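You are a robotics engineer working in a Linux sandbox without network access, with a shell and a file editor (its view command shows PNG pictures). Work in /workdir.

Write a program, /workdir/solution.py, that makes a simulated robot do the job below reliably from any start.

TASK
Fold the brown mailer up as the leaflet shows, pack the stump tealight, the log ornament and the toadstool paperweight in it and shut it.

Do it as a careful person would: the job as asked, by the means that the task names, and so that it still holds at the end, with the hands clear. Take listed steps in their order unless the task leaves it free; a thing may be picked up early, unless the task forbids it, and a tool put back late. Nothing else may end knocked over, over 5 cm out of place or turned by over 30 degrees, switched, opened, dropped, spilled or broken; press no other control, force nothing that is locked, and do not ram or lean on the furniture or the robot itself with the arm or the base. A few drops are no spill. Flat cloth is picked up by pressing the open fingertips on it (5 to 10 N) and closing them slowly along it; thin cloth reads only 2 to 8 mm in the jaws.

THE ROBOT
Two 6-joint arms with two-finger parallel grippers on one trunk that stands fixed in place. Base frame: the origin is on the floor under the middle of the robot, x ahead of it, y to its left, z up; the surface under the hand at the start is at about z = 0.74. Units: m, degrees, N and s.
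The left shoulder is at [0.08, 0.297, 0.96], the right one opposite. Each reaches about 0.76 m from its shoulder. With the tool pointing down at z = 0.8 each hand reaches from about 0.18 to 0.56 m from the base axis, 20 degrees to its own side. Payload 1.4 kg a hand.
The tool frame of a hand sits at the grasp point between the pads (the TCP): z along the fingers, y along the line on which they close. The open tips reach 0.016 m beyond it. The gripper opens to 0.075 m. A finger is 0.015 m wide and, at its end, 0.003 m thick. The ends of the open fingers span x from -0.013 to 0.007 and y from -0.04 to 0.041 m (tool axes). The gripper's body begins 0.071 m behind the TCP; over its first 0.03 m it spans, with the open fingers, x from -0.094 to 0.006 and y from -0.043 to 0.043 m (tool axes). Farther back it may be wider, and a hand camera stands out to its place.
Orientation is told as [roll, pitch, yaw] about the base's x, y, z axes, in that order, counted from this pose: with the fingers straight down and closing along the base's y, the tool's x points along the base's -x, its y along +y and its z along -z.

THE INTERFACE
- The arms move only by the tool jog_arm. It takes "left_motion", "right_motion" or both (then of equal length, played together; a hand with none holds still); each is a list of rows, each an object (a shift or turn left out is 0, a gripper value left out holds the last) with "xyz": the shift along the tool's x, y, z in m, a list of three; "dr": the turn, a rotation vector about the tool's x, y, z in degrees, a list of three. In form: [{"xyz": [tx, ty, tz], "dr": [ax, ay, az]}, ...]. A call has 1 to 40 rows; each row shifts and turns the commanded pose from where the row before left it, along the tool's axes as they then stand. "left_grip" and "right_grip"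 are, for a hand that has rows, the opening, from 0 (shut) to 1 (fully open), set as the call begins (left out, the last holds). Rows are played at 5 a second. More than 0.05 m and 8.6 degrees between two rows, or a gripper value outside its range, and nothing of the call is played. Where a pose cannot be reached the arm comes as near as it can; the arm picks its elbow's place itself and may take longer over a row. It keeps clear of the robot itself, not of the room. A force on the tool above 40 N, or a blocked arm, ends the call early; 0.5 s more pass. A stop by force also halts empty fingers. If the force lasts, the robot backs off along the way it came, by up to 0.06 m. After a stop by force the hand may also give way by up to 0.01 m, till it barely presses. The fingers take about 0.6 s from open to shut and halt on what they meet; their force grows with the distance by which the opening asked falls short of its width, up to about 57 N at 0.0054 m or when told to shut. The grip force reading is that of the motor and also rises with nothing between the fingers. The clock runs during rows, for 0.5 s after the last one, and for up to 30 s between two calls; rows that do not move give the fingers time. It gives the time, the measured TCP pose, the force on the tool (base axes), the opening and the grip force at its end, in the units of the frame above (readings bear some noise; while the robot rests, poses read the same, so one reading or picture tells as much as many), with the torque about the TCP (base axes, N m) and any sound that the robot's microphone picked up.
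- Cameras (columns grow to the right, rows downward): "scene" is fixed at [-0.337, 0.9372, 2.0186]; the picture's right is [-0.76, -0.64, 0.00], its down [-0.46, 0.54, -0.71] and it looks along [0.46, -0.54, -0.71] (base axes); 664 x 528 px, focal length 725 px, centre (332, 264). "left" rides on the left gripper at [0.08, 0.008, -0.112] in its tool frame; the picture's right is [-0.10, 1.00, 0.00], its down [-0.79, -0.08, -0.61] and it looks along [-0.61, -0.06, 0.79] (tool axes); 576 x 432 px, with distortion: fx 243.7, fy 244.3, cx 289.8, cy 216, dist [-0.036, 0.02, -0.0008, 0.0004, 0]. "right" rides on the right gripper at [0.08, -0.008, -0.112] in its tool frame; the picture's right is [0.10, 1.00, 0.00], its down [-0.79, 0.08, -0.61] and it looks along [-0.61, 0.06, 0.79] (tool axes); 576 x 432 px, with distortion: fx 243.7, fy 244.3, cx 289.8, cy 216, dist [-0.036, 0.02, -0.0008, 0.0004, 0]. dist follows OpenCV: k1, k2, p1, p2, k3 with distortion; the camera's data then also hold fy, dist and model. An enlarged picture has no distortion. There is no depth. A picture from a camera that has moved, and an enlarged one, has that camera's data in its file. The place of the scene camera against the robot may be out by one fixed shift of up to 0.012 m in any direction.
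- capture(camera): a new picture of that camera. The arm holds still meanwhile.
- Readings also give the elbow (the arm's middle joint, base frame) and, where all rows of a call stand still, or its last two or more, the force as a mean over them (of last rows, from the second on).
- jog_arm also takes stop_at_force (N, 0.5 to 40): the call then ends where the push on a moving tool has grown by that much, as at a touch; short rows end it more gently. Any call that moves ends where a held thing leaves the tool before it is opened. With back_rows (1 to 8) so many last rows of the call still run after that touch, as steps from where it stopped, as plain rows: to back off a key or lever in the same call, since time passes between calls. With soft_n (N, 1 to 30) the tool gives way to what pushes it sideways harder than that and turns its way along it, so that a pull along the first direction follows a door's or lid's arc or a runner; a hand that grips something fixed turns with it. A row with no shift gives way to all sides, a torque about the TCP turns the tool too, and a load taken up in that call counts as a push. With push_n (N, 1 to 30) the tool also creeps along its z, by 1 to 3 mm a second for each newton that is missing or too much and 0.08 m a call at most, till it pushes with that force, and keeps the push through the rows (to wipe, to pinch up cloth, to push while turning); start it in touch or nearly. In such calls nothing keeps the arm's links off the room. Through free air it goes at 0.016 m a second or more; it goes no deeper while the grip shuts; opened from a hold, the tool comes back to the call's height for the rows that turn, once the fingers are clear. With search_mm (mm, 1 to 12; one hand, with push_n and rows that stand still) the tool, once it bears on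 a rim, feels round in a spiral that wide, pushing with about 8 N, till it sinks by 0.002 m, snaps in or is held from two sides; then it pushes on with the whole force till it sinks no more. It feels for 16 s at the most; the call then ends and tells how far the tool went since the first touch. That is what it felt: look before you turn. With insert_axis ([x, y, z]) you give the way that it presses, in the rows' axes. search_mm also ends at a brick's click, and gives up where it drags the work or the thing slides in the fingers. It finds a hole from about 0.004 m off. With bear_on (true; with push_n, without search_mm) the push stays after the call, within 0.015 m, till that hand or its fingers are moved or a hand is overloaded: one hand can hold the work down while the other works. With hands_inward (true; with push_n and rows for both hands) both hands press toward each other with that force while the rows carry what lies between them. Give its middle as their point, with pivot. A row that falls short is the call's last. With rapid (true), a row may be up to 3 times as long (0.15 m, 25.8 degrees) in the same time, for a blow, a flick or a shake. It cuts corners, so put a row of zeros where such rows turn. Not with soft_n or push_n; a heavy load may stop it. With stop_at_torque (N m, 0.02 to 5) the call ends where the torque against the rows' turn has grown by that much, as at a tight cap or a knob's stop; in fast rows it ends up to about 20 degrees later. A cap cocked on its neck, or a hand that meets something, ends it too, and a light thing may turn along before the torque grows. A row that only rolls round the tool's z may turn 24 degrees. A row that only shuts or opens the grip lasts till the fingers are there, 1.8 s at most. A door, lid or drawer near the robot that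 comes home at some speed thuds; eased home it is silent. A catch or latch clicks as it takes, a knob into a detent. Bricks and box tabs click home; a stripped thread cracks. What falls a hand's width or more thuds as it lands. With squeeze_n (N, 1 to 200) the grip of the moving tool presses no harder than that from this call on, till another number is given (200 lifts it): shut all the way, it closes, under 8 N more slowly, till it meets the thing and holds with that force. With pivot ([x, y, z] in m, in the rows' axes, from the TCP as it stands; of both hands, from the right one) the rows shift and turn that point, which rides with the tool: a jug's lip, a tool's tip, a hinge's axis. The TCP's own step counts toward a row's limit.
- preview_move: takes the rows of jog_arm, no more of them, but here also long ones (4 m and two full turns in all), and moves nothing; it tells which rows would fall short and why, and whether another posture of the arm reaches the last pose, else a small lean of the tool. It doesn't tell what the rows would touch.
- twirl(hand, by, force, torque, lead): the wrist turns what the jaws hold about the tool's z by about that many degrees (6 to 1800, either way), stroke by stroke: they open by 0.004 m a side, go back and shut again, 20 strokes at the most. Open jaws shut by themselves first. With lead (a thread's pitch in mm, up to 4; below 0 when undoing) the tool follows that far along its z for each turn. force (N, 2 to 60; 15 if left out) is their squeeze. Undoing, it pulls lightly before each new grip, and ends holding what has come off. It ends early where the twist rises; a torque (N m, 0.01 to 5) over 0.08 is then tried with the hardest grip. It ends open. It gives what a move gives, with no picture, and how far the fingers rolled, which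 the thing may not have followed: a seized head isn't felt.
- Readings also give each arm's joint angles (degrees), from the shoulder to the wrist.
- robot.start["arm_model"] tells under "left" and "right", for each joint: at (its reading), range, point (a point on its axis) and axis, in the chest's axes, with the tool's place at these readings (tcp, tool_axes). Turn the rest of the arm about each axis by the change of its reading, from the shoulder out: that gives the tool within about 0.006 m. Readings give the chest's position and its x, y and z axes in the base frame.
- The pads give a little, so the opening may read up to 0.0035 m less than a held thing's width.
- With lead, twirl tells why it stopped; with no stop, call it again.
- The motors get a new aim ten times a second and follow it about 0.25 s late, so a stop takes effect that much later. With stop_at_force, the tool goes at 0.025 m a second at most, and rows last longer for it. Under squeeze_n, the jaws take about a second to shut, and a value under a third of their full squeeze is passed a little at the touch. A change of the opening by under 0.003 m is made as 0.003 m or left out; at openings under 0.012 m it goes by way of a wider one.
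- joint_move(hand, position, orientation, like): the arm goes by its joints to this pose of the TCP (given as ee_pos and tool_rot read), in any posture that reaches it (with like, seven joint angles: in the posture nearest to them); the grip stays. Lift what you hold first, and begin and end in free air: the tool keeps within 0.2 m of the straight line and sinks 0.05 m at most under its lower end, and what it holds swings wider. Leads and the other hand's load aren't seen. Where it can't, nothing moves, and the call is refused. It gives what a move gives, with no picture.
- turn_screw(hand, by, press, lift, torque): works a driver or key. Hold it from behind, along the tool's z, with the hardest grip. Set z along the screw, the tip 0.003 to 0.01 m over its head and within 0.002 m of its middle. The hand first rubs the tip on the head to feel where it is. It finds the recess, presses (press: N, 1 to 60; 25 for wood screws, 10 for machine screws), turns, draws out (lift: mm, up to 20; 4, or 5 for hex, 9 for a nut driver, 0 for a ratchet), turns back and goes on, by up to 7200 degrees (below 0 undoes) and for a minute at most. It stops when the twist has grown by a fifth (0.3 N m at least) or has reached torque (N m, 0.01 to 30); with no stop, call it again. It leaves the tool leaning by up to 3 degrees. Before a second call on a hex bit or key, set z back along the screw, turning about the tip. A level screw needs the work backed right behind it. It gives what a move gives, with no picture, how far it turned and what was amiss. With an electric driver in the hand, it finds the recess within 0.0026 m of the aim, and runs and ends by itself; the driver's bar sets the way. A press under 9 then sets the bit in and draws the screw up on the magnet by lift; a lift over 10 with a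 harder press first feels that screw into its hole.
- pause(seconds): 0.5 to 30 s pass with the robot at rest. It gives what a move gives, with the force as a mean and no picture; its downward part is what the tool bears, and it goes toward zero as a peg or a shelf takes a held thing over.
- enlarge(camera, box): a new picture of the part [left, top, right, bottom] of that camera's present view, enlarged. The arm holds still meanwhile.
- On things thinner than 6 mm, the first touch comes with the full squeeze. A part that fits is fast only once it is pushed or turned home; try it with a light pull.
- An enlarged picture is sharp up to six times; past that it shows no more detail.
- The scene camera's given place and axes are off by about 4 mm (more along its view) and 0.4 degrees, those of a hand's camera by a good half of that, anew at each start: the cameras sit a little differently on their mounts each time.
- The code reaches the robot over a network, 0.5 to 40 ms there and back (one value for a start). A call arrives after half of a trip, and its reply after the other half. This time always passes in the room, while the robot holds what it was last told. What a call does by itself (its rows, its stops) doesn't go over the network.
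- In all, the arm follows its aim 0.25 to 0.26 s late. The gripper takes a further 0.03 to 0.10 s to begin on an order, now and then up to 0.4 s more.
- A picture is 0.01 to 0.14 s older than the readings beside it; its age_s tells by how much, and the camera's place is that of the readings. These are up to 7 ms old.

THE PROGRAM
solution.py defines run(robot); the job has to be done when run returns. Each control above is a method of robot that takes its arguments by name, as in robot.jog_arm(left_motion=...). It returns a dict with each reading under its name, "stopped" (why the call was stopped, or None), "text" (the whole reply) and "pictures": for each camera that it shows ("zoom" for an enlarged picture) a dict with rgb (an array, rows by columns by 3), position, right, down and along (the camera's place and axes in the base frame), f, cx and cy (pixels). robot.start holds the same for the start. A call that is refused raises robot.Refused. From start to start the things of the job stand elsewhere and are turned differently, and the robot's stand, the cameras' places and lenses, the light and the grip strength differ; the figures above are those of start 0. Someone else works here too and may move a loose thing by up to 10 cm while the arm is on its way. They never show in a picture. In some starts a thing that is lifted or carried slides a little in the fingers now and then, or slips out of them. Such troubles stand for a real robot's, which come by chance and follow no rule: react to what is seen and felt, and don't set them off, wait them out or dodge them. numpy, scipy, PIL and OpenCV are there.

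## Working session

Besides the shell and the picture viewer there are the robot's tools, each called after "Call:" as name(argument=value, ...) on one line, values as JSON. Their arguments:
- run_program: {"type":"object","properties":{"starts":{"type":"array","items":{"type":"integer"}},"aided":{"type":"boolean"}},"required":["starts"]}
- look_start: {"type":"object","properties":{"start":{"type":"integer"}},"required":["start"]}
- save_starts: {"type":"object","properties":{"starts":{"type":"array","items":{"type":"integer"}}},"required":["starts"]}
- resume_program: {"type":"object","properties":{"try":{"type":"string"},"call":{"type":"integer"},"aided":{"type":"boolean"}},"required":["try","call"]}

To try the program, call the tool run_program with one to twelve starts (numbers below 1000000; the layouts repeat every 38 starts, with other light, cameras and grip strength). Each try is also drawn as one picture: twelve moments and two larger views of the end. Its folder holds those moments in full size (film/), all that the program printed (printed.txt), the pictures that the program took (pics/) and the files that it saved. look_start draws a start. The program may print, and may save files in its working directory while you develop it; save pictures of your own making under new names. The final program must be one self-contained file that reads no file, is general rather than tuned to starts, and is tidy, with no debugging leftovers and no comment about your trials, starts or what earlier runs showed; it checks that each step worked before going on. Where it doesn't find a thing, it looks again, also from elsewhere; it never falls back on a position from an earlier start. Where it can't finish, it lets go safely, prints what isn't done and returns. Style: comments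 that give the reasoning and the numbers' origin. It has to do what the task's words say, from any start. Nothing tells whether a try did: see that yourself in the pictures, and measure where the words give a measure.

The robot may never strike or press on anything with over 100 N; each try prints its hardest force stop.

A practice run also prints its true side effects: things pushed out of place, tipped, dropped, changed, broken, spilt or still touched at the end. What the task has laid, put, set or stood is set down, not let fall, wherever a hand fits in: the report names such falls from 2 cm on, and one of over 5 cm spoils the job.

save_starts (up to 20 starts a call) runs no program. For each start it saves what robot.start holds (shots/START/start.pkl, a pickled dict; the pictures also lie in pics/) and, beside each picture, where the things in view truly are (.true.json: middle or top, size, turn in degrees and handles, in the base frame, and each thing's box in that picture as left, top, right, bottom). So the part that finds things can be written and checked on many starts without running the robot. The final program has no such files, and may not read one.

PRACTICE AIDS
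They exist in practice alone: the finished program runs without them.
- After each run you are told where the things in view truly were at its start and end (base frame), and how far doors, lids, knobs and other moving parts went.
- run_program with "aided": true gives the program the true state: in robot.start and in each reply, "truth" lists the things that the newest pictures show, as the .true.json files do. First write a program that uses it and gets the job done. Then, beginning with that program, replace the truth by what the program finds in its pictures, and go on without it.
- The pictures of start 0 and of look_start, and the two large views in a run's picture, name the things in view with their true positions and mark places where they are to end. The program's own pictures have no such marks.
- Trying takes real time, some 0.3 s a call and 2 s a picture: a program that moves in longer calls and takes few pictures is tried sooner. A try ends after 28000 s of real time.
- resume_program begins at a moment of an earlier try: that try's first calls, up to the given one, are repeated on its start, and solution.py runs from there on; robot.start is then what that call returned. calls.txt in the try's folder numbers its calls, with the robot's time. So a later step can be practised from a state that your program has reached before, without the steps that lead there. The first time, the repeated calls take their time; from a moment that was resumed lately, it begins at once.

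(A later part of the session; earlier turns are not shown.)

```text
truly, parts that move: brown mailer front wall turns from 90 (shut) to 0 (open) degrees: 0 at the start, -0.1 to 141.3 on the way, 76.2 at the end; brown mailer right front ear turns from 90 (shut) to 0 (open) degrees: -0 at the start, -12.8 to 172 on the way, 88.8 at the end; brown mailer left front ear turns from 90 (shut) to 0 (open) degrees: -0 at the start, -12.8 to 168.8 on the way, 87 at the end; brown mailer right outer wall turns from 90 (shut) to 0 (open) degrees: -0 at the start, -0 to 94 on the way, 50.5 at the end; brown mailer left outer wall turns from 90 (shut) to 0 (open) degrees: -0 at the start, -0 to 91.7 on the way, 40.2 at the end; brown mailer right wall top turns from 90 (shut) to 0 (open) degrees: 0 at the start, 0 to 94.9 on the way, 50.6 at the end; brown mailer back wall turns from 90 (shut) to 0 (open) degrees: -0 at the start, -0 to 153.5 on the way, 83.9 at the end; brown mailer left wall top turns from 90 (shut) to 0 (open) degrees: -0 at the start, -3.1 to 17.1 on the way, 4.8 at the end
FAILED roll the inner walls down

start 47: the program ran to its end; ended at 579 s after 381 calls; force stops 1, the hardest at 40 N; side effects: none; picture: runs/060_start47/film.png
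truly, at the start (base frame, m): brown mailer middle [0.374, 0.022, 0.741], turned -131.0 degrees; stump tealight middle [0.456, 0.319, 0.75], turned 77.0 degrees; brown mailer inside top [0.377, 0.019, 0.743], turned -131.0 degrees; log ornament middle [0.303, 0.261, 0.75], turned -134.0 degrees; toadstool paperweight middle [0.421, -0.309, 0.75], turned -55.0 degrees; brown mailer right wall top middle [0.272, -0.096, 0.741], turned to 0.0 degrees (shut 90.0, open 0.0); brown mailer right outer wall middle [0.293, -0.071, 0.741], turned to -0.0 degrees (shut 90.0, open 0.0); brown mailer right inner wall middle [0.251, -0.12, 0.741], turned to 0.0 degrees (shut 90.0, open 0.0); brown mailer right front ear middle [0.237, -0.01, 0.741], turned to -0.0 degrees (shut 90.0, open 0.0); brown mailer right back ear middle [0.362, -0.118, 0.741], turned to 0.0 degrees (shut 90.0, open 0.0); brown mailer front wall middle [0.311, 0.077, 0.741], turned to 0.0 degrees (shut 90.0, open 0.0); brown mailer left front ear middle [0.386, 0.162, 0.741], turned to -0.0 degrees (shut 90.0, open 0.0); brown mailer back wall middle [0.437, -0.033, 0.741], turned to -0.0 degrees (shut 90.0, open 0.0); brown mailer right lid wing middle [0.432, -0.165, 0.741], turned to 0.0 degrees (shut 90.0, open 0.0); brown mailer left outer wall middle [0.454, 0.115, 0.741], turned to -0.0 degrees (shut 90.0, open 0.0); brown mailer left wall top middle [0.476, 0.14, 0.741], turned to 0.0 degrees (shut 90.0, open 0.0)
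truly, at the end (base frame, m): brown mailer middle [0.434, 0.009, 0.741], turned -89.0 degrees; stump tealight middle [0.457, 0.342, 0.75], turned 78.0 degrees; brown mailer inside top [0.438, 0.009, 0.743], turned -89.0 degrees; log ornament middle [0.315, 0.34, 0.75], turned -105.0 degrees; toadstool paperweight middle [0.396, -0.376, 0.75], turned -54.0 degrees; brown mailer left inner wall middle [0.431, 0.158, 0.814], turned to 25.9 degrees (shut 90.0, open 0.0); brown mailer left lid wing middle [0.494, 0.114, 0.853], turned to 0.1 degrees (shut 90.0, open 0.0); brown mailer right lid wing middle [0.499, -0.093, 0.853], turned to 1.4 degrees (shut 90.0, open 0.0); brown mailer left wall top middle [0.431, 0.148, 0.784], turned to 6.4 degrees (shut 90.0, open 0.0); brown mailer right wall top middle [0.437, -0.082, 0.802], turned to 69.8 degrees (shut 90.0, open 0.0); brown mailer left outer wall middle [0.432, 0.124, 0.761], turned to 42.0 degrees (shut 90.0, open 0.0); brown mailer left front ear middle [0.402, 0.098, 0.77], turned to 89.2 degrees (shut 90.0, open 0.0); brown mailer right outer wall middle [0.437, -0.085, 0.771], turned to 89.7 degrees (shut 90.0, open 0.0); brown mailer right inner wall middle [0.437, -0.077, 0.774], turned to 107.5 degrees (shut 90.0, open 0.0); brown mailer left back ear middle [0.465, 0.1, 0.772], turned to 88.7 degrees (shut 90.0, open 0.0); brown mailer right back ear middle [0.469, -0.081, 0.772], turned to 89.5 degrees (shut 90.0, open 0.0)
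truly, parts that move: brown mailer right wall top turns from 90 (shut) to 0 (open) degrees: 0 at the start, 0 to 96.3 on the way, 69.8 at the end; brown mailer right outer wall turns from 90 (shut) to 0 (open) degrees: -0 at the start, -0 to 95.7 on the way, 89.7 at the end; brown mailer right inner wall turns from 90 (shut) to 0 (open) degrees: 0 at the start, 0 to 112.7 on the way, 107.5 at the end; brown mailer right front ear turns from 90 (shut) to 0 (open) degrees: -0 at the start, -37.9 to 172 on the way, 89.5 at the end; brown mailer right back ear turns from 90 (shut) to 0 (open) degrees: 0 at the start, -50.9 to 165.7 on the way, 89.5 at the end; brown mailer front wall turns from 90 (shut) to 0 (open) degrees: 0 at the start, 0 to 150.1 on the way, 89.1 at the end; brown mailer left front ear turns from 90 (shut) to 0 (open) degrees: -0 at the start, -37.9 to 172 on the way, 89.2 at the end; brown mailer back wall turns from 90 (shut) to 0 (open) degrees: -0 at the start, -0 to 153.1 on the way, 85.1 at the end
FAILED roll the inner walls down

start 49: the program ran to its end; ended at 750 s after 505 calls; force stops 0; side effects: none; picture: runs/060_start49/film.png
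truly, at the start (base frame, m): brown mailer middle [0.406, 0.141, 0.741], turned -96.0 degrees; stump tealight middle [0.398, 0.418, 0.75], turned 173.0 degrees; brown mailer inside top [0.41, 0.14, 0.743], turned -96.0 degrees; log ornament middle [0.296, 0.422, 0.75], turned 9.0 degrees; toadstool paperweight middle [0.433, -0.269, 0.75], turned -55.0 degrees; brown mailer right front ear middle [0.311, 0.037, 0.741], turned to -0.0 degrees (shut 90.0, open 0.0); brown mailer right wall top middle [0.388, -0.014, 0.741], turned to 0.0 degrees (shut 90.0, open 0.0); brown mailer right inner wall middle [0.385, -0.046, 0.741], turned to 0.0 degrees (shut 90.0, open 0.0); brown mailer right outer wall middle [0.392, 0.018, 0.741], turned to -0.0 degrees (shut 90.0, open 0.0); brown mailer left front ear middle [0.337, 0.263, 0.741], turned to -0.0 degrees (shut 90.0, open 0.0); brown mailer front wall middle [0.323, 0.15, 0.741], turned to 0.0 degrees (shut 90.0, open 0.0); brown mailer left outer wall middle [0.419, 0.263, 0.741], turned to -0.0 degrees (shut 90.0, open 0.0); brown mailer left wall top middle [0.423, 0.296, 0.741], turned to 0.0 degrees (shut 90.0, open 0.0); brown mailer left inner wall middle [0.426, 0.328, 0.741], turned to 0.0 degrees (shut 90.0, open 0.0); brown mailer right back ear middle [0.475, 0.019, 0.741], turned to 0.0 degrees (shut 90.0, open 0.0); brown mailer left back ear middle [0.5, 0.244, 0.741], turned to 0.0 degrees (shut 90.0, open 0.0)
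truly, at the end (base frame, m): brown mailer middle [0.438, 0.012, 0.741], turned -91.0 degrees; brown mailer right wall top middle [0.437, -0.078, 0.801], turned to 86.5 degrees (shut 90.0, open 0.0); brown mailer left wall top middle [0.44, 0.102, 0.8], turned to 93.6 degrees (shut 90.0, open 0.0); brown mailer right outer wall middle [0.437, -0.082, 0.771], turned to 89.5 degrees (shut 90.0, open 0.0); brown mailer left outer wall middle [0.44, 0.106, 0.771], turned to 89.5 degrees (shut 90.0, open 0.0); brown mailer right inner wall middle [0.437, -0.074, 0.772], turned to 92.8 degrees (shut 90.0, open 0.0); brown mailer right lid wing middle [0.438, -0.068, 0.777], turned to 94.5 degrees (shut 90.0, open 0.0); brown mailer left lid wing middle [0.44, 0.092, 0.777], turned to 94.6 degrees (shut 90.0, open 0.0); brown mailer left inner wall middle [0.439, 0.098, 0.771], turned to 85.7 degrees (shut 90.0, open 0.0); brown mailer lid middle [0.439, 0.012, 0.798], turned to 91.4 degrees (shut 90.0, open 0.0); brown mailer front wall middle [0.384, 0.013, 0.771], turned to 89.3 degrees (shut 90.0, open 0.0); brown mailer tuck flap middle [0.387, 0.013, 0.77], turned to 88.2 degrees (shut 90.0, open 0.0); brown mailer back wall middle [0.492, 0.011, 0.771], turned to 91.1 degrees (shut 90.0, open 0.0); mailer leaflet middle [0.779, 0.065, 0.873], turned -99.0 degrees
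truly, parts that move: brown mailer right front ear turns from 90 (shut) to 0 (open) degrees: -0 at the start, -35.1 to 172 on the way, 89.5 at the end; brown mailer right wall top turns from 90 (shut) to 0 (open) degrees: 0 at the start, 0 to 88.4 on the way, 86.5 at the end; brown mailer right inner wall turns from 90 (shut) to 0 (open) degrees: 0 at the start, 0 to 113 on the way, 92.8 at the end; brown mailer right outer wall turns from 90 (shut) to 0 (open) degrees: -0 at the start, -0 to 96.9 on the way, 89.5 at the end; brown mailer left front ear turns from 90 (shut) to 0 (open) degrees: -0 at the start, -35.1 to 172 on the way, 89.5 at the end; brown mailer front wall turns from 90 (shut) to 0 (open) degrees: 0 at the start, -0.1 to 149.2 on the way, 89.3 at the end; brown mailer left outer wall turns from 90 (shut) to 0 (open) degrees: -0 at the start, -0 to 96.8 on the way, 89.5 at the end; brown mailer left wall top turns from 90 (shut) to 0 (open) degrees: 0 at the start, 0 to 99.5 on the way, 93.6 at the end

start 51: the program ran to its end; ended at 766 s after 511 calls; force stops 0; side effects: none; picture: runs/060_start51/film.png
truly, at the start (base frame, m): brown mailer middle [0.343, 0.092, 0.741], turned -70.0 degrees; stump tealight middle [0.36, 0.417, 0.75], turned -131.0 degrees; brown mailer inside top [0.347, 0.094, 0.743], turned -70.0 degrees; log ornament middle [0.468, 0.428, 0.75], turned 35.0 degrees; toadstool paperweight middle [0.555, -0.131, 0.75], turned 172.0 degrees; brown mailer left inner wall middle [0.278, 0.269, 0.741], turned to 0.0 degrees (shut 90.0, open 0.0); brown mailer left wall top middle [0.289, 0.238, 0.741], turned to 0.0 degrees (shut 90.0, open 0.0); brown mailer left outer wall middle [0.3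, 0.208, 0.741], turned to -0.0 degrees (shut 90.0, open 0.0); brown mailer left back ear middle [0.381, 0.227, 0.741], turned to 0.0 degrees (shut 90.0, open 0.0); brown mailer right front ear middle [0.305, -0.043, 0.741], turned to -0.0 degrees (shut 90.0, open 0.0); brown mailer front wall middle [0.265, 0.063, 0.741], turned to -0.0 degrees (shut 90.0, open 0.0); brown mailer left lid wing middle [0.463, 0.247, 0.741], turned to 0.0 degrees (shut 90.0, open 0.0); brown mailer left front ear middle [0.227, 0.17, 0.741], turned to -0.0 degrees (shut 90.0, open 0.0); brown mailer right outer wall middle [0.386, -0.023, 0.741], turned to -0.0 degrees (shut 90.0, open 0.0); brown mailer right wall top middle [0.397, -0.054, 0.741], turned to 0.0 degrees (shut 90.0, open 0.0); brown mailer right inner wall middle [0.408, -0.084, 0.741], turned to 0.0 degrees (shut 90.0, open 0.0)
truly, at the end (base frame, m): brown mailer middle [0.436, -0.011, 0.741], turned -92.0 degrees; brown mailer right wall top middle [0.432, -0.101, 0.8], turned to 92.3 degrees (shut 90.0, open 0.0); brown mailer left wall top middle [0.439, 0.079, 0.8], turned to 93.0 degrees (shut 90.0, open 0.0); brown mailer right outer wall middle [0.432, -0.105, 0.771], turned to 89.5 degrees (shut 90.0, open 0.0); brown mailer left front ear middle [0.409, 0.08, 0.77], turned to 89.5 degrees (shut 90.0, open 0.0); brown mailer left outer wall middle [0.439, 0.082, 0.771], turned to 89.5 degrees (shut 90.0, open 0.0); brown mailer right front ear middle [0.401, -0.1, 0.77], turned to 89.5 degrees (shut 90.0, open 0.0); brown mailer right lid wing middle [0.433, -0.092, 0.777], turned to 94.6 degrees (shut 90.0, open 0.0); brown mailer right inner wall middle [0.432, -0.098, 0.771], turned to 87.0 degrees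 (shut 90.0, open 0.0); brown mailer left lid wing middle [0.44, 0.069, 0.777], turned to 94.9 degrees (shut 90.0, open 0.0); brown mailer left inner wall middle [0.439, 0.075, 0.771], turned to 86.3 degrees (shut 90.0, open 0.0); brown mailer lid middle [0.436, -0.011, 0.798], turned to 91.4 degrees (shut 90.0, open 0.0); brown mailer front wall middle [0.381, -0.009, 0.771], turned to 89.3 degrees (shut 90.0, open 0.0); brown mailer tuck flap middle [0.384, -0.009, 0.77], turned to 88.1 degrees (shut 90.0, open 0.0); brown mailer back wall middle [0.489, -0.014, 0.771], turned to 91.1 degrees (shut 90.0, open 0.0); mailer leaflet middle [0.759, 0.062, 0.873], turned -86.0 degrees
truly, parts that move: brown mailer left inner wall turns from 90 (shut) to 0 (open) degrees: 0 at the start, 0 to 110.9 on the way, 86.3 at the end; brown mailer left wall top turns from 90 (shut) to 0 (open) degrees: 0 at the start, 0 to 98.9 on the way, 93 at the end; brown mailer left outer wall turns from 90 (shut) to 0 (open) degrees: -0 at the start, -0 to 93.7 on the way, 89.5 at the end; brown mailer left back ear turns from 90 (shut) to 0 (open) degrees: 0 at the start, -52.1 to 172 on the way, 89.5 at the end; brown mailer right front ear turns from 90 (shut) to 0 (open) degrees: -0 at the start, -25 to 172 on the way, 89.5 at the end; brown mailer front wall turns from 90 (shut) to 0 (open) degrees: -0 at the start, -0.1 to 145.9 on the way, 89.3 at the end; brown mailer left lid wing turns from 90 (shut) to 0 (open) degrees: 0 at the start, 0 to 172 on the way, 94.9 at the end; brown mailer left front ear turns from 90 (shut) to 0 (open) degrees: -0 at the start, -25 to 172 on the way, 89.5 at the end

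start 54: the program ran to its end; ended at 803 s after 534 calls; force stops 1, the hardest at 40 N; side effects: none; picture: runs/060_start54/film.png
truly, at the start (base frame, m): brown mailer middle [0.343, -0.022, 0.741], turned -115.0 degrees; stump tealight middle [0.64, 0.332, 0.75], turned 115.0 degrees; brown mailer inside top [0.347, -0.024, 0.743], turned -115.0 degrees; log ornament middle [0.489, 0.305, 0.75], turned 101.0 degrees; toadstool paperweight middle [0.455, -0.301, 0.75], turned -48.0 degrees; brown mailer right front ear middle [0.22, -0.09, 0.741], turned to -0.0 degrees (shut 90.0, open 0.0); brown mailer left front ear middle [0.318, 0.116, 0.741], turned to -0.0 degrees (shut 90.0, open 0.0); brown mailer right outer wall middle [0.29, -0.133, 0.741], turned to -0.0 degrees (shut 90.0, open 0.0); brown mailer front wall middle [0.268, 0.013, 0.741], turned to -0.0 degrees (shut 90.0, open 0.0); brown mailer right wall top middle [0.276, -0.163, 0.741], turned to 0.0 degrees (shut 90.0, open 0.0); brown mailer right inner wall middle [0.262, -0.192, 0.741], turned to 0.0 degrees (shut 90.0, open 0.0); brown mailer left wall top middle [0.41, 0.118, 0.741], turned to 0.0 degrees (shut 90.0, open 0.0); brown mailer right back ear middle [0.369, -0.16, 0.741], turned to 0.0 degrees (shut 90.0, open 0.0); brown mailer left inner wall middle [0.424, 0.148, 0.741], turned to 0.0 degrees (shut 90.0, open 0.0); brown mailer left outer wall middle [0.396, 0.089, 0.741], turned to -0.0 degrees (shut 90.0, open 0.0); brown mailer back wall middle [0.419, -0.058, 0.741], turned to -0.0 degrees (shut 90.0, open 0.0)
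truly, at the end (base frame, m): brown mailer middle [0.428, 0.003, 0.741], turned -90.0 degrees; brown mailer right wall top middle [0.428, -0.087, 0.8], turned to 93.0 degrees (shut 90.0, open 0.0); brown mailer left wall top middle [0.428, 0.094, 0.8], turned to 93.1 degrees (shut 90.0, open 0.0); brown mailer right outer wall middle [0.428, -0.09, 0.771], turned to 89.5 degrees (shut 90.0, open 0.0); brown mailer left outer wall middle [0.428, 0.097, 0.771], turned to 89.5 degrees (shut 90.0, open 0.0); brown mailer right front ear middle [0.397, -0.087, 0.77], turned to 89.5 degrees (shut 90.0, open 0.0); brown mailer right lid wing middle [0.428, -0.077, 0.777], turned to 95.5 degrees (shut 90.0, open 0.0); brown mailer right inner wall middle [0.428, -0.083, 0.771], turned to 86.3 degrees (shut 90.0, open 0.0); brown mailer left inner wall middle [0.428, 0.09, 0.771], turned to 86.2 degrees (shut 90.0, open 0.0); brown mailer left lid wing middle [0.429, 0.083, 0.777], turned to 95.1 degrees (shut 90.0, open 0.0); brown mailer lid middle [0.428, 0.003, 0.798], turned to 91.4 degrees (shut 90.0, open 0.0); brown mailer front wall middle [0.373, 0.003, 0.771], turned to 89.3 degrees (shut 90.0, open 0.0); brown mailer tuck flap middle [0.376, 0.003, 0.77], turned to 88.1 degrees (shut 90.0, open 0.0); brown mailer back wall middle [0.481, 0.003, 0.771], turned to 91.1 degrees (shut 90.0, open 0.0); mailer leaflet middle [0.727, -0.04, 0.873], turned -95.0 degrees
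truly, parts that move: brown mailer right front ear turns from 90 (shut) to 0 (open) degrees: -0 at the start, -40.3 to 172 on the way, 89.5 at the end; brown mailer left front ear turns from 90 (shut) to 0 (open) degrees: -0 at the start, -40.3 to 172 on the way, 89.5 at the end; brown mailer right outer wall turns from 90 (shut) to 0 (open) degrees: -0 at the start, -0 to 96.3 on the way, 89.5 at the end; brown mailer front wall turns from 90 (shut) to 0 (open) degrees: -0 at the start, -0.1 to 150.6 on the way, 89.3 at the end; brown mailer right wall top turns from 90 (shut) to 0 (open) degrees: 0 at the start, -1.1 to 98.9 on the way, 93 at the end; brown mailer right inner wall turns from 90 (shut) to 0 (open) degrees: 0 at the start, 0 to 112.5 on the way, 86.3 at the end; brown mailer left wall top turns from 90 (shut) to 0 (open) degrees: 0 at the start, 0 to 98.2 on the way, 93.1 at the end; brown mailer right back ear turns from 90 (shut) to 0 (open) degrees: 0 at the start, -59.1 to 171 on the way, 89.5 at the end

start 56: the program ran to its end; ended at 541 s after 359 calls; force stops 1, the hardest at 40 N; side effects: none; picture: runs/060_start56/film.png
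truly, at the start (base frame, m): brown mailer middle [0.336, 0.093, 0.741], turned -68.0 degrees; stump tealight middle [0.264, 0.384, 0.75], turned 44.0 degrees; brown mailer inside top [0.34, 0.095, 0.743], turned -68.0 degrees; log ornament middle [0.285, 0.51, 0.75], turned -51.0 degrees; toadstool paperweight middle [0.238, -0.149, 0.75], turned 179.0 degrees; brown mailer front wall middle [0.259, 0.062, 0.741], turned to -0.0 degrees (shut 90.0, open 0.0); brown mailer right front ear middle [0.302, -0.043, 0.741], turned to -0.0 degrees (shut 90.0, open 0.0); brown mailer right outer wall middle [0.382, -0.021, 0.741], turned to -0.0 degrees (shut 90.0, open 0.0); brown mailer right wall top middle [0.394, -0.051, 0.741], turned to 0.0 degrees (shut 90.0, open 0.0); brown mailer left front ear middle [0.217, 0.168, 0.741], turned to -0.0 degrees (shut 90.0, open 0.0); brown mailer right inner wall middle [0.406, -0.081, 0.741], turned to 0.0 degrees (shut 90.0, open 0.0); brown mailer back wall middle [0.414, 0.125, 0.741], turned to -0.0 degrees (shut 90.0, open 0.0); brown mailer left inner wall middle [0.266, 0.268, 0.741], turned to 0.0 degrees (shut 90.0, open 0.0); brown mailer right back ear middle [0.455, 0.019, 0.741], turned to 0.0 degrees (shut 90.0, open 0.0); brown mailer left outer wall middle [0.29, 0.207, 0.741], turned to -0.0 degrees (shut 90.0, open 0.0); brown mailer left wall top middle [0.278, 0.238, 0.741], turned to 0.0 degrees (shut 90.0, open 0.0)
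truly, at the end (base frame, m): brown mailer middle [0.441, -0.002, 0.741], turned -88.0 degrees; stump tealight middle [0.264, 0.384, 0.75], turned 44.0 degrees; brown mailer inside top [0.445, -0.002, 0.743], turned -88.0 degrees; log ornament middle [0.285, 0.51, 0.75], turned -51.0 degrees; toadstool paperweight middle [0.324, -0.336, 0.75], turned 179.0 degrees; brown mailer left inner wall middle [0.436, 0.147, 0.814], turned to 27.6 degrees (shut 90.0, open 0.0); brown mailer left lid wing middle [0.507, 0.104, 0.852], turned to 0.2 degrees (shut 90.0, open 0.0); brown mailer left wall top middle [0.437, 0.137, 0.784], turned to 5.7 degrees (shut 90.0, open 0.0); brown mailer right lid wing middle [0.513, -0.104, 0.853], turned to 1.3 degrees (shut 90.0, open 0.0); brown mailer right wall top middle [0.446, -0.133, 0.79], turned to 51.3 degrees (shut 90.0, open 0.0); brown mailer right inner wall middle [0.445, -0.104, 0.801], turned to 63.6 degrees (shut 90.0, open 0.0); brown mailer left outer wall middle [0.437, 0.113, 0.761], turned to 42.1 degrees (shut 90.0, open 0.0); brown mailer left front ear middle [0.402, 0.087, 0.774], turned to 88.7 degrees (shut 90.0, open 0.0); brown mailer right outer wall middle [0.445, -0.115, 0.764], turned to 49.7 degrees (shut 90.0, open 0.0); brown mailer right front ear middle [0.408, -0.094, 0.774], turned to 89.4 degrees (shut 90.0, open 0.0); brown mailer left back ear middle [0.473, 0.089, 0.773], turned to 88.6 degrees (shut 90.0, open 0.0)
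truly, parts that move: brown mailer front wall turns from 90 (shut) to 0 (open) degrees: -0 at the start, -0.1 to 144.9 on the way, 79 at the end; brown mailer right front ear turns from 90 (shut) to 0 (open) degrees: -0 at the start, -21.9 to 172 on the way, 89.4 at the end; brown mailer right outer wall turns from 90 (shut) to 0 (open) degrees: -0 at the start, -0 to 96.4 on the way, 49.7 at the end; brown mailer right wall top turns from 90 (shut) to 0 (open) degrees: 0 at the start, 0 to 95.5 on the way, 51.3 at the end; brown mailer left front ear turns from 90 (shut) to 0 (open) degrees: -0 at the start, -21.9 to 172 on the way, 88.7 at the end; brown mailer right inner wall turns from 90 (shut) to 0 (open) degrees: 0 at the start, -0.1 to 113.4 on the way, 63.6 at the end; brown mailer back wall turns from 90 (shut) to 0 (open) degrees: -0 at the start, -0 to 153.6 on the way, 82.1 at the end; brown mailer left inner wall turns from 90 (shut) to 0 (open) degrees: 0 at the start, 0 to 60.6 on the way, 27.6 at the end
FAILED roll the inner walls down

start 57: the program ran to its end; ended at 561 s after 375 calls; force stops 1, the hardest at 40 N; side effects: none; picture: runs/060_start57/film.png
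truly, at the start (base frame, m): brown mailer middle [0.323, -0.065, 0.741], turned -18.0 degrees; stump tealight middle [0.444, 0.26, 0.75], turned 160.0 degrees; brown mailer inside top [0.324, -0.061, 0.743], turned -18.0 degrees; log ornament middle [0.253, 0.433, 0.75], turned -161.0 degrees; toadstool paperweight middle [0.469, -0.253, 0.75], turned -12.0 degrees; brown mailer front wall middle [0.297, -0.144, 0.741], turned to 0.0 degrees (shut 90.0, open 0.0); brown mailer tuck flap middle [0.398, 0.167, 0.741], turned to -0.0 degrees (shut 90.0, open 0.0); brown mailer left lid wing middle [0.276, 0.125, 0.741], turned to 0.0 degrees (shut 90.0, open 0.0); brown mailer back wall middle [0.349, 0.015, 0.741], turned to -0.0 degrees (shut 90.0, open 0.0); brown mailer lid middle [0.374, 0.093, 0.741], turned to -0.0 degrees (shut 90.0, open 0.0); brown mailer left outer wall middle [0.206, -0.027, 0.741], turned to -0.0 degrees (shut 90.0, open 0.0); brown mailer right outer wall middle [0.44, -0.103, 0.741], turned to -0.0 degrees (shut 90.0, open 0.0); brown mailer left front ear middle [0.19, -0.108, 0.741], turned to -0.0 degrees (shut 90.0, open 0.0); brown mailer right front ear middle [0.406, -0.178, 0.741], turned to -0.0 degrees (shut 90.0, open 0.0); brown mailer left back ear middle [0.24, 0.049, 0.741], turned to 0.0 degrees (shut 90.0, open 0.0); brown mailer right back ear middle [0.456, -0.022, 0.741], turned to 0.0 degrees (shut 90.0, open 0.0)
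truly, at the end (base frame, m): brown mailer middle [0.431, 0.002, 0.741], turned -87.0 degrees; stump tealight middle [0.393, 0.36, 0.75], turned 160.0 degrees; brown mailer inside top [0.435, 0.002, 0.743], turned -87.0 degrees; log ornament middle [0.253, 0.433, 0.75], turned -161.0 degrees; toadstool paperweight middle [0.394, -0.339, 0.75], turned -12.0 degrees; brown mailer left inner wall middle [0.422, 0.154, 0.812], turned to 25.1 degrees (shut 90.0, open 0.0); brown mailer left lid wing middle [0.494, 0.11, 0.852], turned to 0.1 degrees (shut 90.0, open 0.0); brown mailer right wall top middle [0.438, -0.128, 0.791], turned to 44.1 degrees (shut 90.0, open 0.0); brown mailer right lid wing middle [0.506, -0.097, 0.852], turned to 1.4 degrees (shut 90.0, open 0.0); brown mailer left wall top middle [0.422, 0.143, 0.782], turned to 6.5 degrees (shut 90.0, open 0.0); brown mailer right inner wall middle [0.436, -0.1, 0.802], turned to 68.8 degrees (shut 90.0, open 0.0); brown mailer right outer wall middle [0.437, -0.11, 0.764], turned to 50.5 degrees (shut 90.0, open 0.0); brown mailer right front ear middle [0.402, -0.09, 0.772], turned to 89.4 degrees (shut 90.0, open 0.0); brown mailer left outer wall middle [0.424, 0.118, 0.761], turned to 40.6 degrees (shut 90.0, open 0.0); brown mailer left front ear middle [0.392, 0.091, 0.772], turned to 88.0 degrees (shut 90.0, open 0.0); brown mailer left back ear middle [0.46, 0.095, 0.773], turned to 88.6 degrees (shut 90.0, open 0.0)
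truly, parts that move: brown mailer front wall turns from 90 (shut) to 0 (open) degrees: 0 at the start, -0.1 to 150.8 on the way, 83.3 at the end; brown mailer tuck flap turns from 90 (shut) to 0 (open) degrees: -0 at the start, -0.9 to 0.9 on the way, -0.9 at the end; brown mailer left lid wing turns from 90 (shut) to 0 (open) degrees: 0 at the start, 0 to 0.2 on the way, 0.1 at the end; brown mailer back wall turns from 90 (shut) to 0 (open) degrees: -0 at the start, -0 to 152.6 on the way, 81.7 at the end; brown mailer lid turns from 90 (shut) to 0 (open) degrees: -0 at the start, -10.5 to 1 on the way, 0.3 at the end; brown mailer left outer wall turns from 90 (shut) to 0 (open) degrees: -0 at the start, -0 to 91.6 on the way, 40.6 at the end; brown mailer right outer wall turns from 90 (shut) to 0 (open) degrees: -0 at the start, -0 to 94.5 on the way, 50.5 at the end; brown mailer left front ear turns from 90 (shut) to 0 (open) degrees: -0 at the start, -40.6 to 172 on the way, 88 at the end
FAILED roll the inner walls down

start 59: the program ran to its end; ended at 818 s after 547 calls; force stops 2, the hardest at 40 N; side effects: none; picture: runs/060_start59/film.png
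truly, at the start (base frame, m): brown mailer middle [0.415, 0.024, 0.741], turned -123.0 degrees; stump tealight middle [0.536, 0.416, 0.75], turned 27.0 degrees; brown mailer inside top [0.418, 0.022, 0.743], turned -123.0 degrees; log ornament middle [0.568, 0.273, 0.75], turned 153.0 degrees; toadstool paperweight middle [0.391, -0.319, 0.75], turned -21.0 degrees; brown mailer right front ear middle [0.284, -0.027, 0.741], turned to -0.0 degrees (shut 90.0, open 0.0); brown mailer left front ear middle [0.408, 0.164, 0.741], turned to -0.0 degrees (shut 90.0, open 0.0); brown mailer right wall top middle [0.331, -0.107, 0.741], turned to 0.0 degrees (shut 90.0, open 0.0); brown mailer right outer wall middle [0.348, -0.08, 0.741], turned to -0.0 degrees (shut 90.0, open 0.0); brown mailer right inner wall middle [0.313, -0.134, 0.741], turned to 0.0 degrees (shut 90.0, open 0.0); brown mailer front wall middle [0.345, 0.069, 0.741], turned to -0.0 degrees (shut 90.0, open 0.0); brown mailer left outer wall middle [0.482, 0.127, 0.741], turned to -0.0 degrees (shut 90.0, open 0.0); brown mailer left wall top middle [0.5, 0.155, 0.741], turned to 0.0 degrees (shut 90.0, open 0.0); brown mailer left inner wall middle [0.517, 0.182, 0.741], turned to 0.0 degrees (shut 90.0, open 0.0); brown mailer right back ear middle [0.423, -0.116, 0.741], turned to 0.0 degrees (shut 90.0, open 0.0); brown mailer back wall middle [0.485, -0.021, 0.741], turned to -0.0 degrees (shut 90.0, open 0.0)
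truly, at the end (base frame, m): brown mailer middle [0.418, -0.007, 0.741], turned -89.0 degrees; brown mailer right wall top middle [0.419, -0.098, 0.8], turned to 92.0 degrees (shut 90.0, open 0.0); brown mailer left wall top middle [0.416, 0.083, 0.8], turned to 93.0 degrees (shut 90.0, open 0.0); brown mailer left outer wall middle [0.416, 0.086, 0.771], turned to 89.5 degrees (shut 90.0, open 0.0); brown mailer right outer wall middle [0.419, -0.101, 0.771], turned to 89.5 degrees (shut 90.0, open 0.0); brown mailer right front ear middle [0.388, -0.098, 0.77], turned to 89.5 degrees (shut 90.0, open 0.0); brown mailer right lid wing middle [0.419, -0.087, 0.777], turned to 95.3 degrees (shut 90.0, open 0.0); brown mailer left lid wing middle [0.417, 0.073, 0.777], turned to 94.4 degrees (shut 90.0, open 0.0); brown mailer right inner wall middle [0.419, -0.094, 0.771], turned to 87.3 degrees (shut 90.0, open 0.0); brown mailer left inner wall middle [0.416, 0.079, 0.771], turned to 86.3 degrees (shut 90.0, open 0.0); brown mailer lid middle [0.418, -0.007, 0.798], turned to 91.3 degrees (shut 90.0, open 0.0); brown mailer front wall middle [0.363, -0.008, 0.771], turned to 89.2 degrees (shut 90.0, open 0.0); brown mailer tuck flap middle [0.366, -0.008, 0.77], turned to 88.2 degrees (shut 90.0, open 0.0); brown mailer back wall middle [0.471, -0.007, 0.771], turned to 91.2 degrees (shut 90.0, open 0.0)
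truly, parts that move: brown mailer right front ear turns from 90 (shut) to 0 (open) degrees: -0 at the start, -36.6 to 172 on the way, 89.5 at the end; brown mailer left front ear turns from 90 (shut) to 0 (open) degrees: -0 at the start, -36.6 to 172 on the way, 89.5 at the end; brown mailer right wall top turns from 90 (shut) to 0 (open) degrees: 0 at the start, -0.1 to 97.8 on the way, 92 at the end; brown mailer right outer wall turns from 90 (shut) to 0 (open) degrees: -0 at the start, -0.1 to 92.3 on the way, 89.5 at the end; brown mailer right inner wall turns from 90 (shut) to 0 (open) degrees: 0 at the start, -0.1 to 113.4 on the way, 87.3 at the end; brown mailer front wall turns from 90 (shut) to 0 (open) degrees: -0 at the start, -0.1 to 149.5 on the way, 89.2 at the end; brown mailer left outer wall turns from 90 (shut) to 0 (open) degrees: -0 at the start, -0 to 94.5 on the way, 89.5 at the end; brown mailer left wall top turns from 90 (shut) to 0 (open) degrees: 0 at the start, 0 to 99.1 on the way, 93 at the end

start 62: the program ran to its end; ended at 892 s after 580 calls; force stops 2, the hardest at 40 N; side effects: none; picture: runs/060_start62/film.png
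truly, at the start (base frame, m): brown mailer middle [0.289, 0.087, 0.741], turned -91.0 degrees; stump tealight middle [0.28, 0.397, 0.75], turned 168.0 degrees; brown mailer inside top [0.293, 0.087, 0.743], turned -91.0 degrees; log ornament middle [0.458, 0.357, 0.75], turned 166.0 degrees; toadstool paperweight middle [0.502, -0.191, 0.75], turned -151.0 degrees; brown mailer right outer wall middle [0.286, -0.036, 0.741], turned to -0.0 degrees (shut 90.0, open 0.0); brown mailer right wall top middle [0.285, -0.069, 0.741], turned to 0.0 degrees (shut 90.0, open 0.0); brown mailer right front ear middle [0.204, -0.025, 0.741], turned to -0.0 degrees (shut 90.0, open 0.0); brown mailer right back ear middle [0.368, -0.028, 0.741], turned to 0.0 degrees (shut 90.0, open 0.0); brown mailer right inner wall middle [0.285, -0.101, 0.741], turned to 0.0 degrees (shut 90.0, open 0.0); brown mailer front wall middle [0.206, 0.089, 0.741], turned to -0.0 degrees (shut 90.0, open 0.0); brown mailer left inner wall middle [0.293, 0.275, 0.741], turned to 0.0 degrees (shut 90.0, open 0.0); brown mailer back wall middle [0.372, 0.085, 0.741], turned to -0.0 degrees (shut 90.0, open 0.0); brown mailer left wall top middle [0.292, 0.243, 0.741], turned to 0.0 degrees (shut 90.0, open 0.0); brown mailer right lid wing middle [0.452, -0.02, 0.741], turned to 0.0 degrees (shut 90.0, open 0.0); brown mailer left outer wall middle [0.291, 0.21, 0.741], turned to -0.0 degrees (shut 90.0, open 0.0)
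truly, at the end (base frame, m): brown mailer middle [0.421, -0.012, 0.741], turned -90.0 degrees; brown mailer right wall top middle [0.421, -0.102, 0.801], turned to 85.5 degrees (shut 90.0, open 0.0); brown mailer left wall top middle [0.42, 0.078, 0.8], turned to 93.2 degrees (shut 90.0, open 0.0); brown mailer right outer wall middle [0.421, -0.106, 0.771], turned to 89.5 degrees (shut 90.0, open 0.0); brown mailer left outer wall middle [0.42, 0.081, 0.771], turned to 89.5 degrees (shut 90.0, open 0.0); brown mailer right front ear middle [0.39, -0.102, 0.77], turned to 89.5 degrees (shut 90.0, open 0.0); brown mailer left front ear middle [0.39, 0.078, 0.77], turned to 89.5 degrees (shut 90.0, open 0.0); brown mailer right inner wall middle [0.421, -0.099, 0.772], turned to 93.8 degrees (shut 90.0, open 0.0); brown mailer right lid wing middle [0.422, -0.092, 0.777], turned to 94.8 degrees (shut 90.0, open 0.0); brown mailer left lid wing middle [0.421, 0.068, 0.777], turned to 94.4 degrees (shut 90.0, open 0.0); brown mailer left inner wall middle [0.42, 0.074, 0.771], turned to 86.1 degrees (shut 90.0, open 0.0); brown mailer lid middle [0.421, -0.012, 0.798], turned to 91.4 degrees (shut 90.0, open 0.0); brown mailer front wall middle [0.366, -0.012, 0.771], turned to 89.3 degrees (shut 90.0, open 0.0); brown mailer tuck flap middle [0.369, -0.012, 0.77], turned to 88.1 degrees (shut 90.0, open 0.0); brown mailer back wall middle [0.474, -0.012, 0.771], turned to 91.1 degrees (shut 90.0, open 0.0); mailer leaflet middle [0.74, 0.05, 0.873], turned -85.0 degrees
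truly, parts that move: brown mailer right outer wall turns from 90 (shut) to 0 (open) degrees: -0 at the start, -0 to 93.9 on the way, 89.5 at the end; brown mailer right wall top turns from 90 (shut) to 0 (open) degrees: 0 at the start, 0 to 87.5 on the way, 85.5 at the end; brown mailer right front ear turns from 90 (shut) to 0 (open) degrees: -0 at the start, -38.5 to 172 on the way, 89.5 at the end; brown mailer right back ear turns from 90 (shut) to 0 (open) degrees: 0 at the start, -49.4 to 161.4 on the way, 89.5 at the end; brown mailer right inner wall turns from 90 (shut) to 0 (open) degrees: 0 at the start, 0 to 119.9 on the way, 93.8 at the end; brown mailer front wall turns from 90 (shut) to 0 (open) degrees: -0 at the start, -0.1 to 150 on the way, 89.3 at the end; brown mailer left inner wall turns from 90 (shut) to 0 (open) degrees: 0 at the start, 0 to 114.7 on the way, 86.1 at the end; brown mailer back wall turns from 90 (shut) to 0 (open) degrees: -0 at the start, -0 to 152.9 on the way, 91.1 at the end

start 71: the program ran to its end; ended at 871 s after 576 calls; force stops 2, the hardest at 40 N; side effects: none; picture: runs/060_start71/film.png
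truly, at the start (base frame, m): brown mailer middle [0.298, -0.093, 0.741], turned -82.0 degrees; stump tealight middle [0.362, 0.397, 0.75], turned 108.0 degrees; brown mailer inside top [0.302, -0.092, 0.743], turned -82.0 degrees; log ornament middle [0.243, 0.233, 0.75], turned -168.0 degrees; toadstool paperweight middle [0.488, -0.28, 0.75], turned -67.0 degrees; brown mailer back wall middle [0.38, -0.081, 0.741], turned to -0.0 degrees (shut 90.0, open 0.0); brown mailer front wall middle [0.215, -0.105, 0.741], turned to 0.0 degrees (shut 90.0, open 0.0); brown mailer right outer wall middle [0.315, -0.214, 0.741], turned to -0.0 degrees (shut 90.0, open 0.0); brown mailer right back ear middle [0.395, -0.193, 0.741], turned to 0.0 degrees (shut 90.0, open 0.0); brown mailer left outer wall middle [0.28, 0.029, 0.741], turned to -0.0 degrees (shut 90.0, open 0.0); brown mailer left back ear middle [0.363, 0.032, 0.741], turned to 0.0 degrees (shut 90.0, open 0.0); brown mailer lid middle [0.461, -0.069, 0.741], turned to -0.0 degrees (shut 90.0, open 0.0); brown mailer right front ear middle [0.233, -0.217, 0.741], turned to -0.0 degrees (shut 90.0, open 0.0); brown mailer right wall top middle [0.32, -0.247, 0.741], turned to 0.0 degrees (shut 90.0, open 0.0); brown mailer left front ear middle [0.2, 0.008, 0.741], turned to -0.0 degrees (shut 90.0, open 0.0); brown mailer left wall top middle [0.275, 0.061, 0.741], turned to 0.0 degrees (shut 90.0, open 0.0)
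truly, at the end (base frame, m): brown mailer middle [0.434, -0.012, 0.741], turned -92.0 degrees; brown mailer right wall top middle [0.431, -0.102, 0.8], turned to 91.0 degrees (shut 90.0, open 0.0); brown mailer left wall top middle [0.437, 0.078, 0.8], turned to 93.1 degrees (shut 90.0, open 0.0); brown mailer right outer wall middle [0.431, -0.105, 0.771], turned to 89.5 degrees (shut 90.0, open 0.0); brown mailer right front ear middle [0.4, -0.101, 0.77], turned to 89.5 degrees (shut 90.0, open 0.0); brown mailer left outer wall middle [0.437, 0.081, 0.771], turned to 89.5 degrees (shut 90.0, open 0.0); brown mailer right lid wing middle [0.432, -0.092, 0.777], turned to 94.9 degrees (shut 90.0, open 0.0); brown mailer right inner wall middle [0.431, -0.098, 0.771], turned to 88.3 degrees (shut 90.0, open 0.0); brown mailer left lid wing middle [0.437, 0.068, 0.777], turned to 94.8 degrees (shut 90.0, open 0.0); brown mailer left inner wall middle [0.437, 0.074, 0.771], turned to 86.2 degrees (shut 90.0, open 0.0); brown mailer lid middle [0.434, -0.012, 0.798], turned to 91.4 degrees (shut 90.0, open 0.0); brown mailer front wall middle [0.379, -0.01, 0.771], turned to 89.3 degrees (shut 90.0, open 0.0); brown mailer tuck flap middle [0.382, -0.01, 0.77], turned to 88.1 degrees (shut 90.0, open 0.0); brown mailer back wall middle [0.487, -0.014, 0.771], turned to 91.1 degrees (shut 90.0, open 0.0); mailer leaflet middle [0.689, -0.026, 0.873], turned -81.0 degrees
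truly, parts that move: brown mailer back wall turns from 90 (shut) to 0 (open) degrees: -0 at the start, -0 to 152.8 on the way, 91.1 at the end; brown mailer front wall turns from 90 (shut) to 0 (open) degrees: 0 at the start, -0.1 to 148.5 on the way, 89.3 at the end; brown mailer right outer wall turns from 90 (shut) to 0 (open) degrees: -0 at the start, -0 to 93.4 on the way, 89.5 at the end; brown mailer right back ear turns from 90 (shut) to 0 (open) degrees: 0 at the start, -50.3 to 168.5 on the way, 89.5 at the end; brown mailer left outer wall turns from 90 (shut) to 0 (open) degrees: -0 at the start, -0 to 91.6 on the way, 89.5 at the end; brown mailer left back ear turns from 90 (shut) to 0 (open) degrees: 0 at the start, -50.3 to 172 on the way, 89.5 at the end; brown mailer lid turns from 90 (shut) to 0 (open) degrees: -0 at the start, -37.4 to 91.4 on the way, 91.4 at the end; brown mailer right front ear turns from 90 (shut) to 0 (open) degrees: -0 at the start, -32.3 to 172 on the way, 89.5 at the end
```

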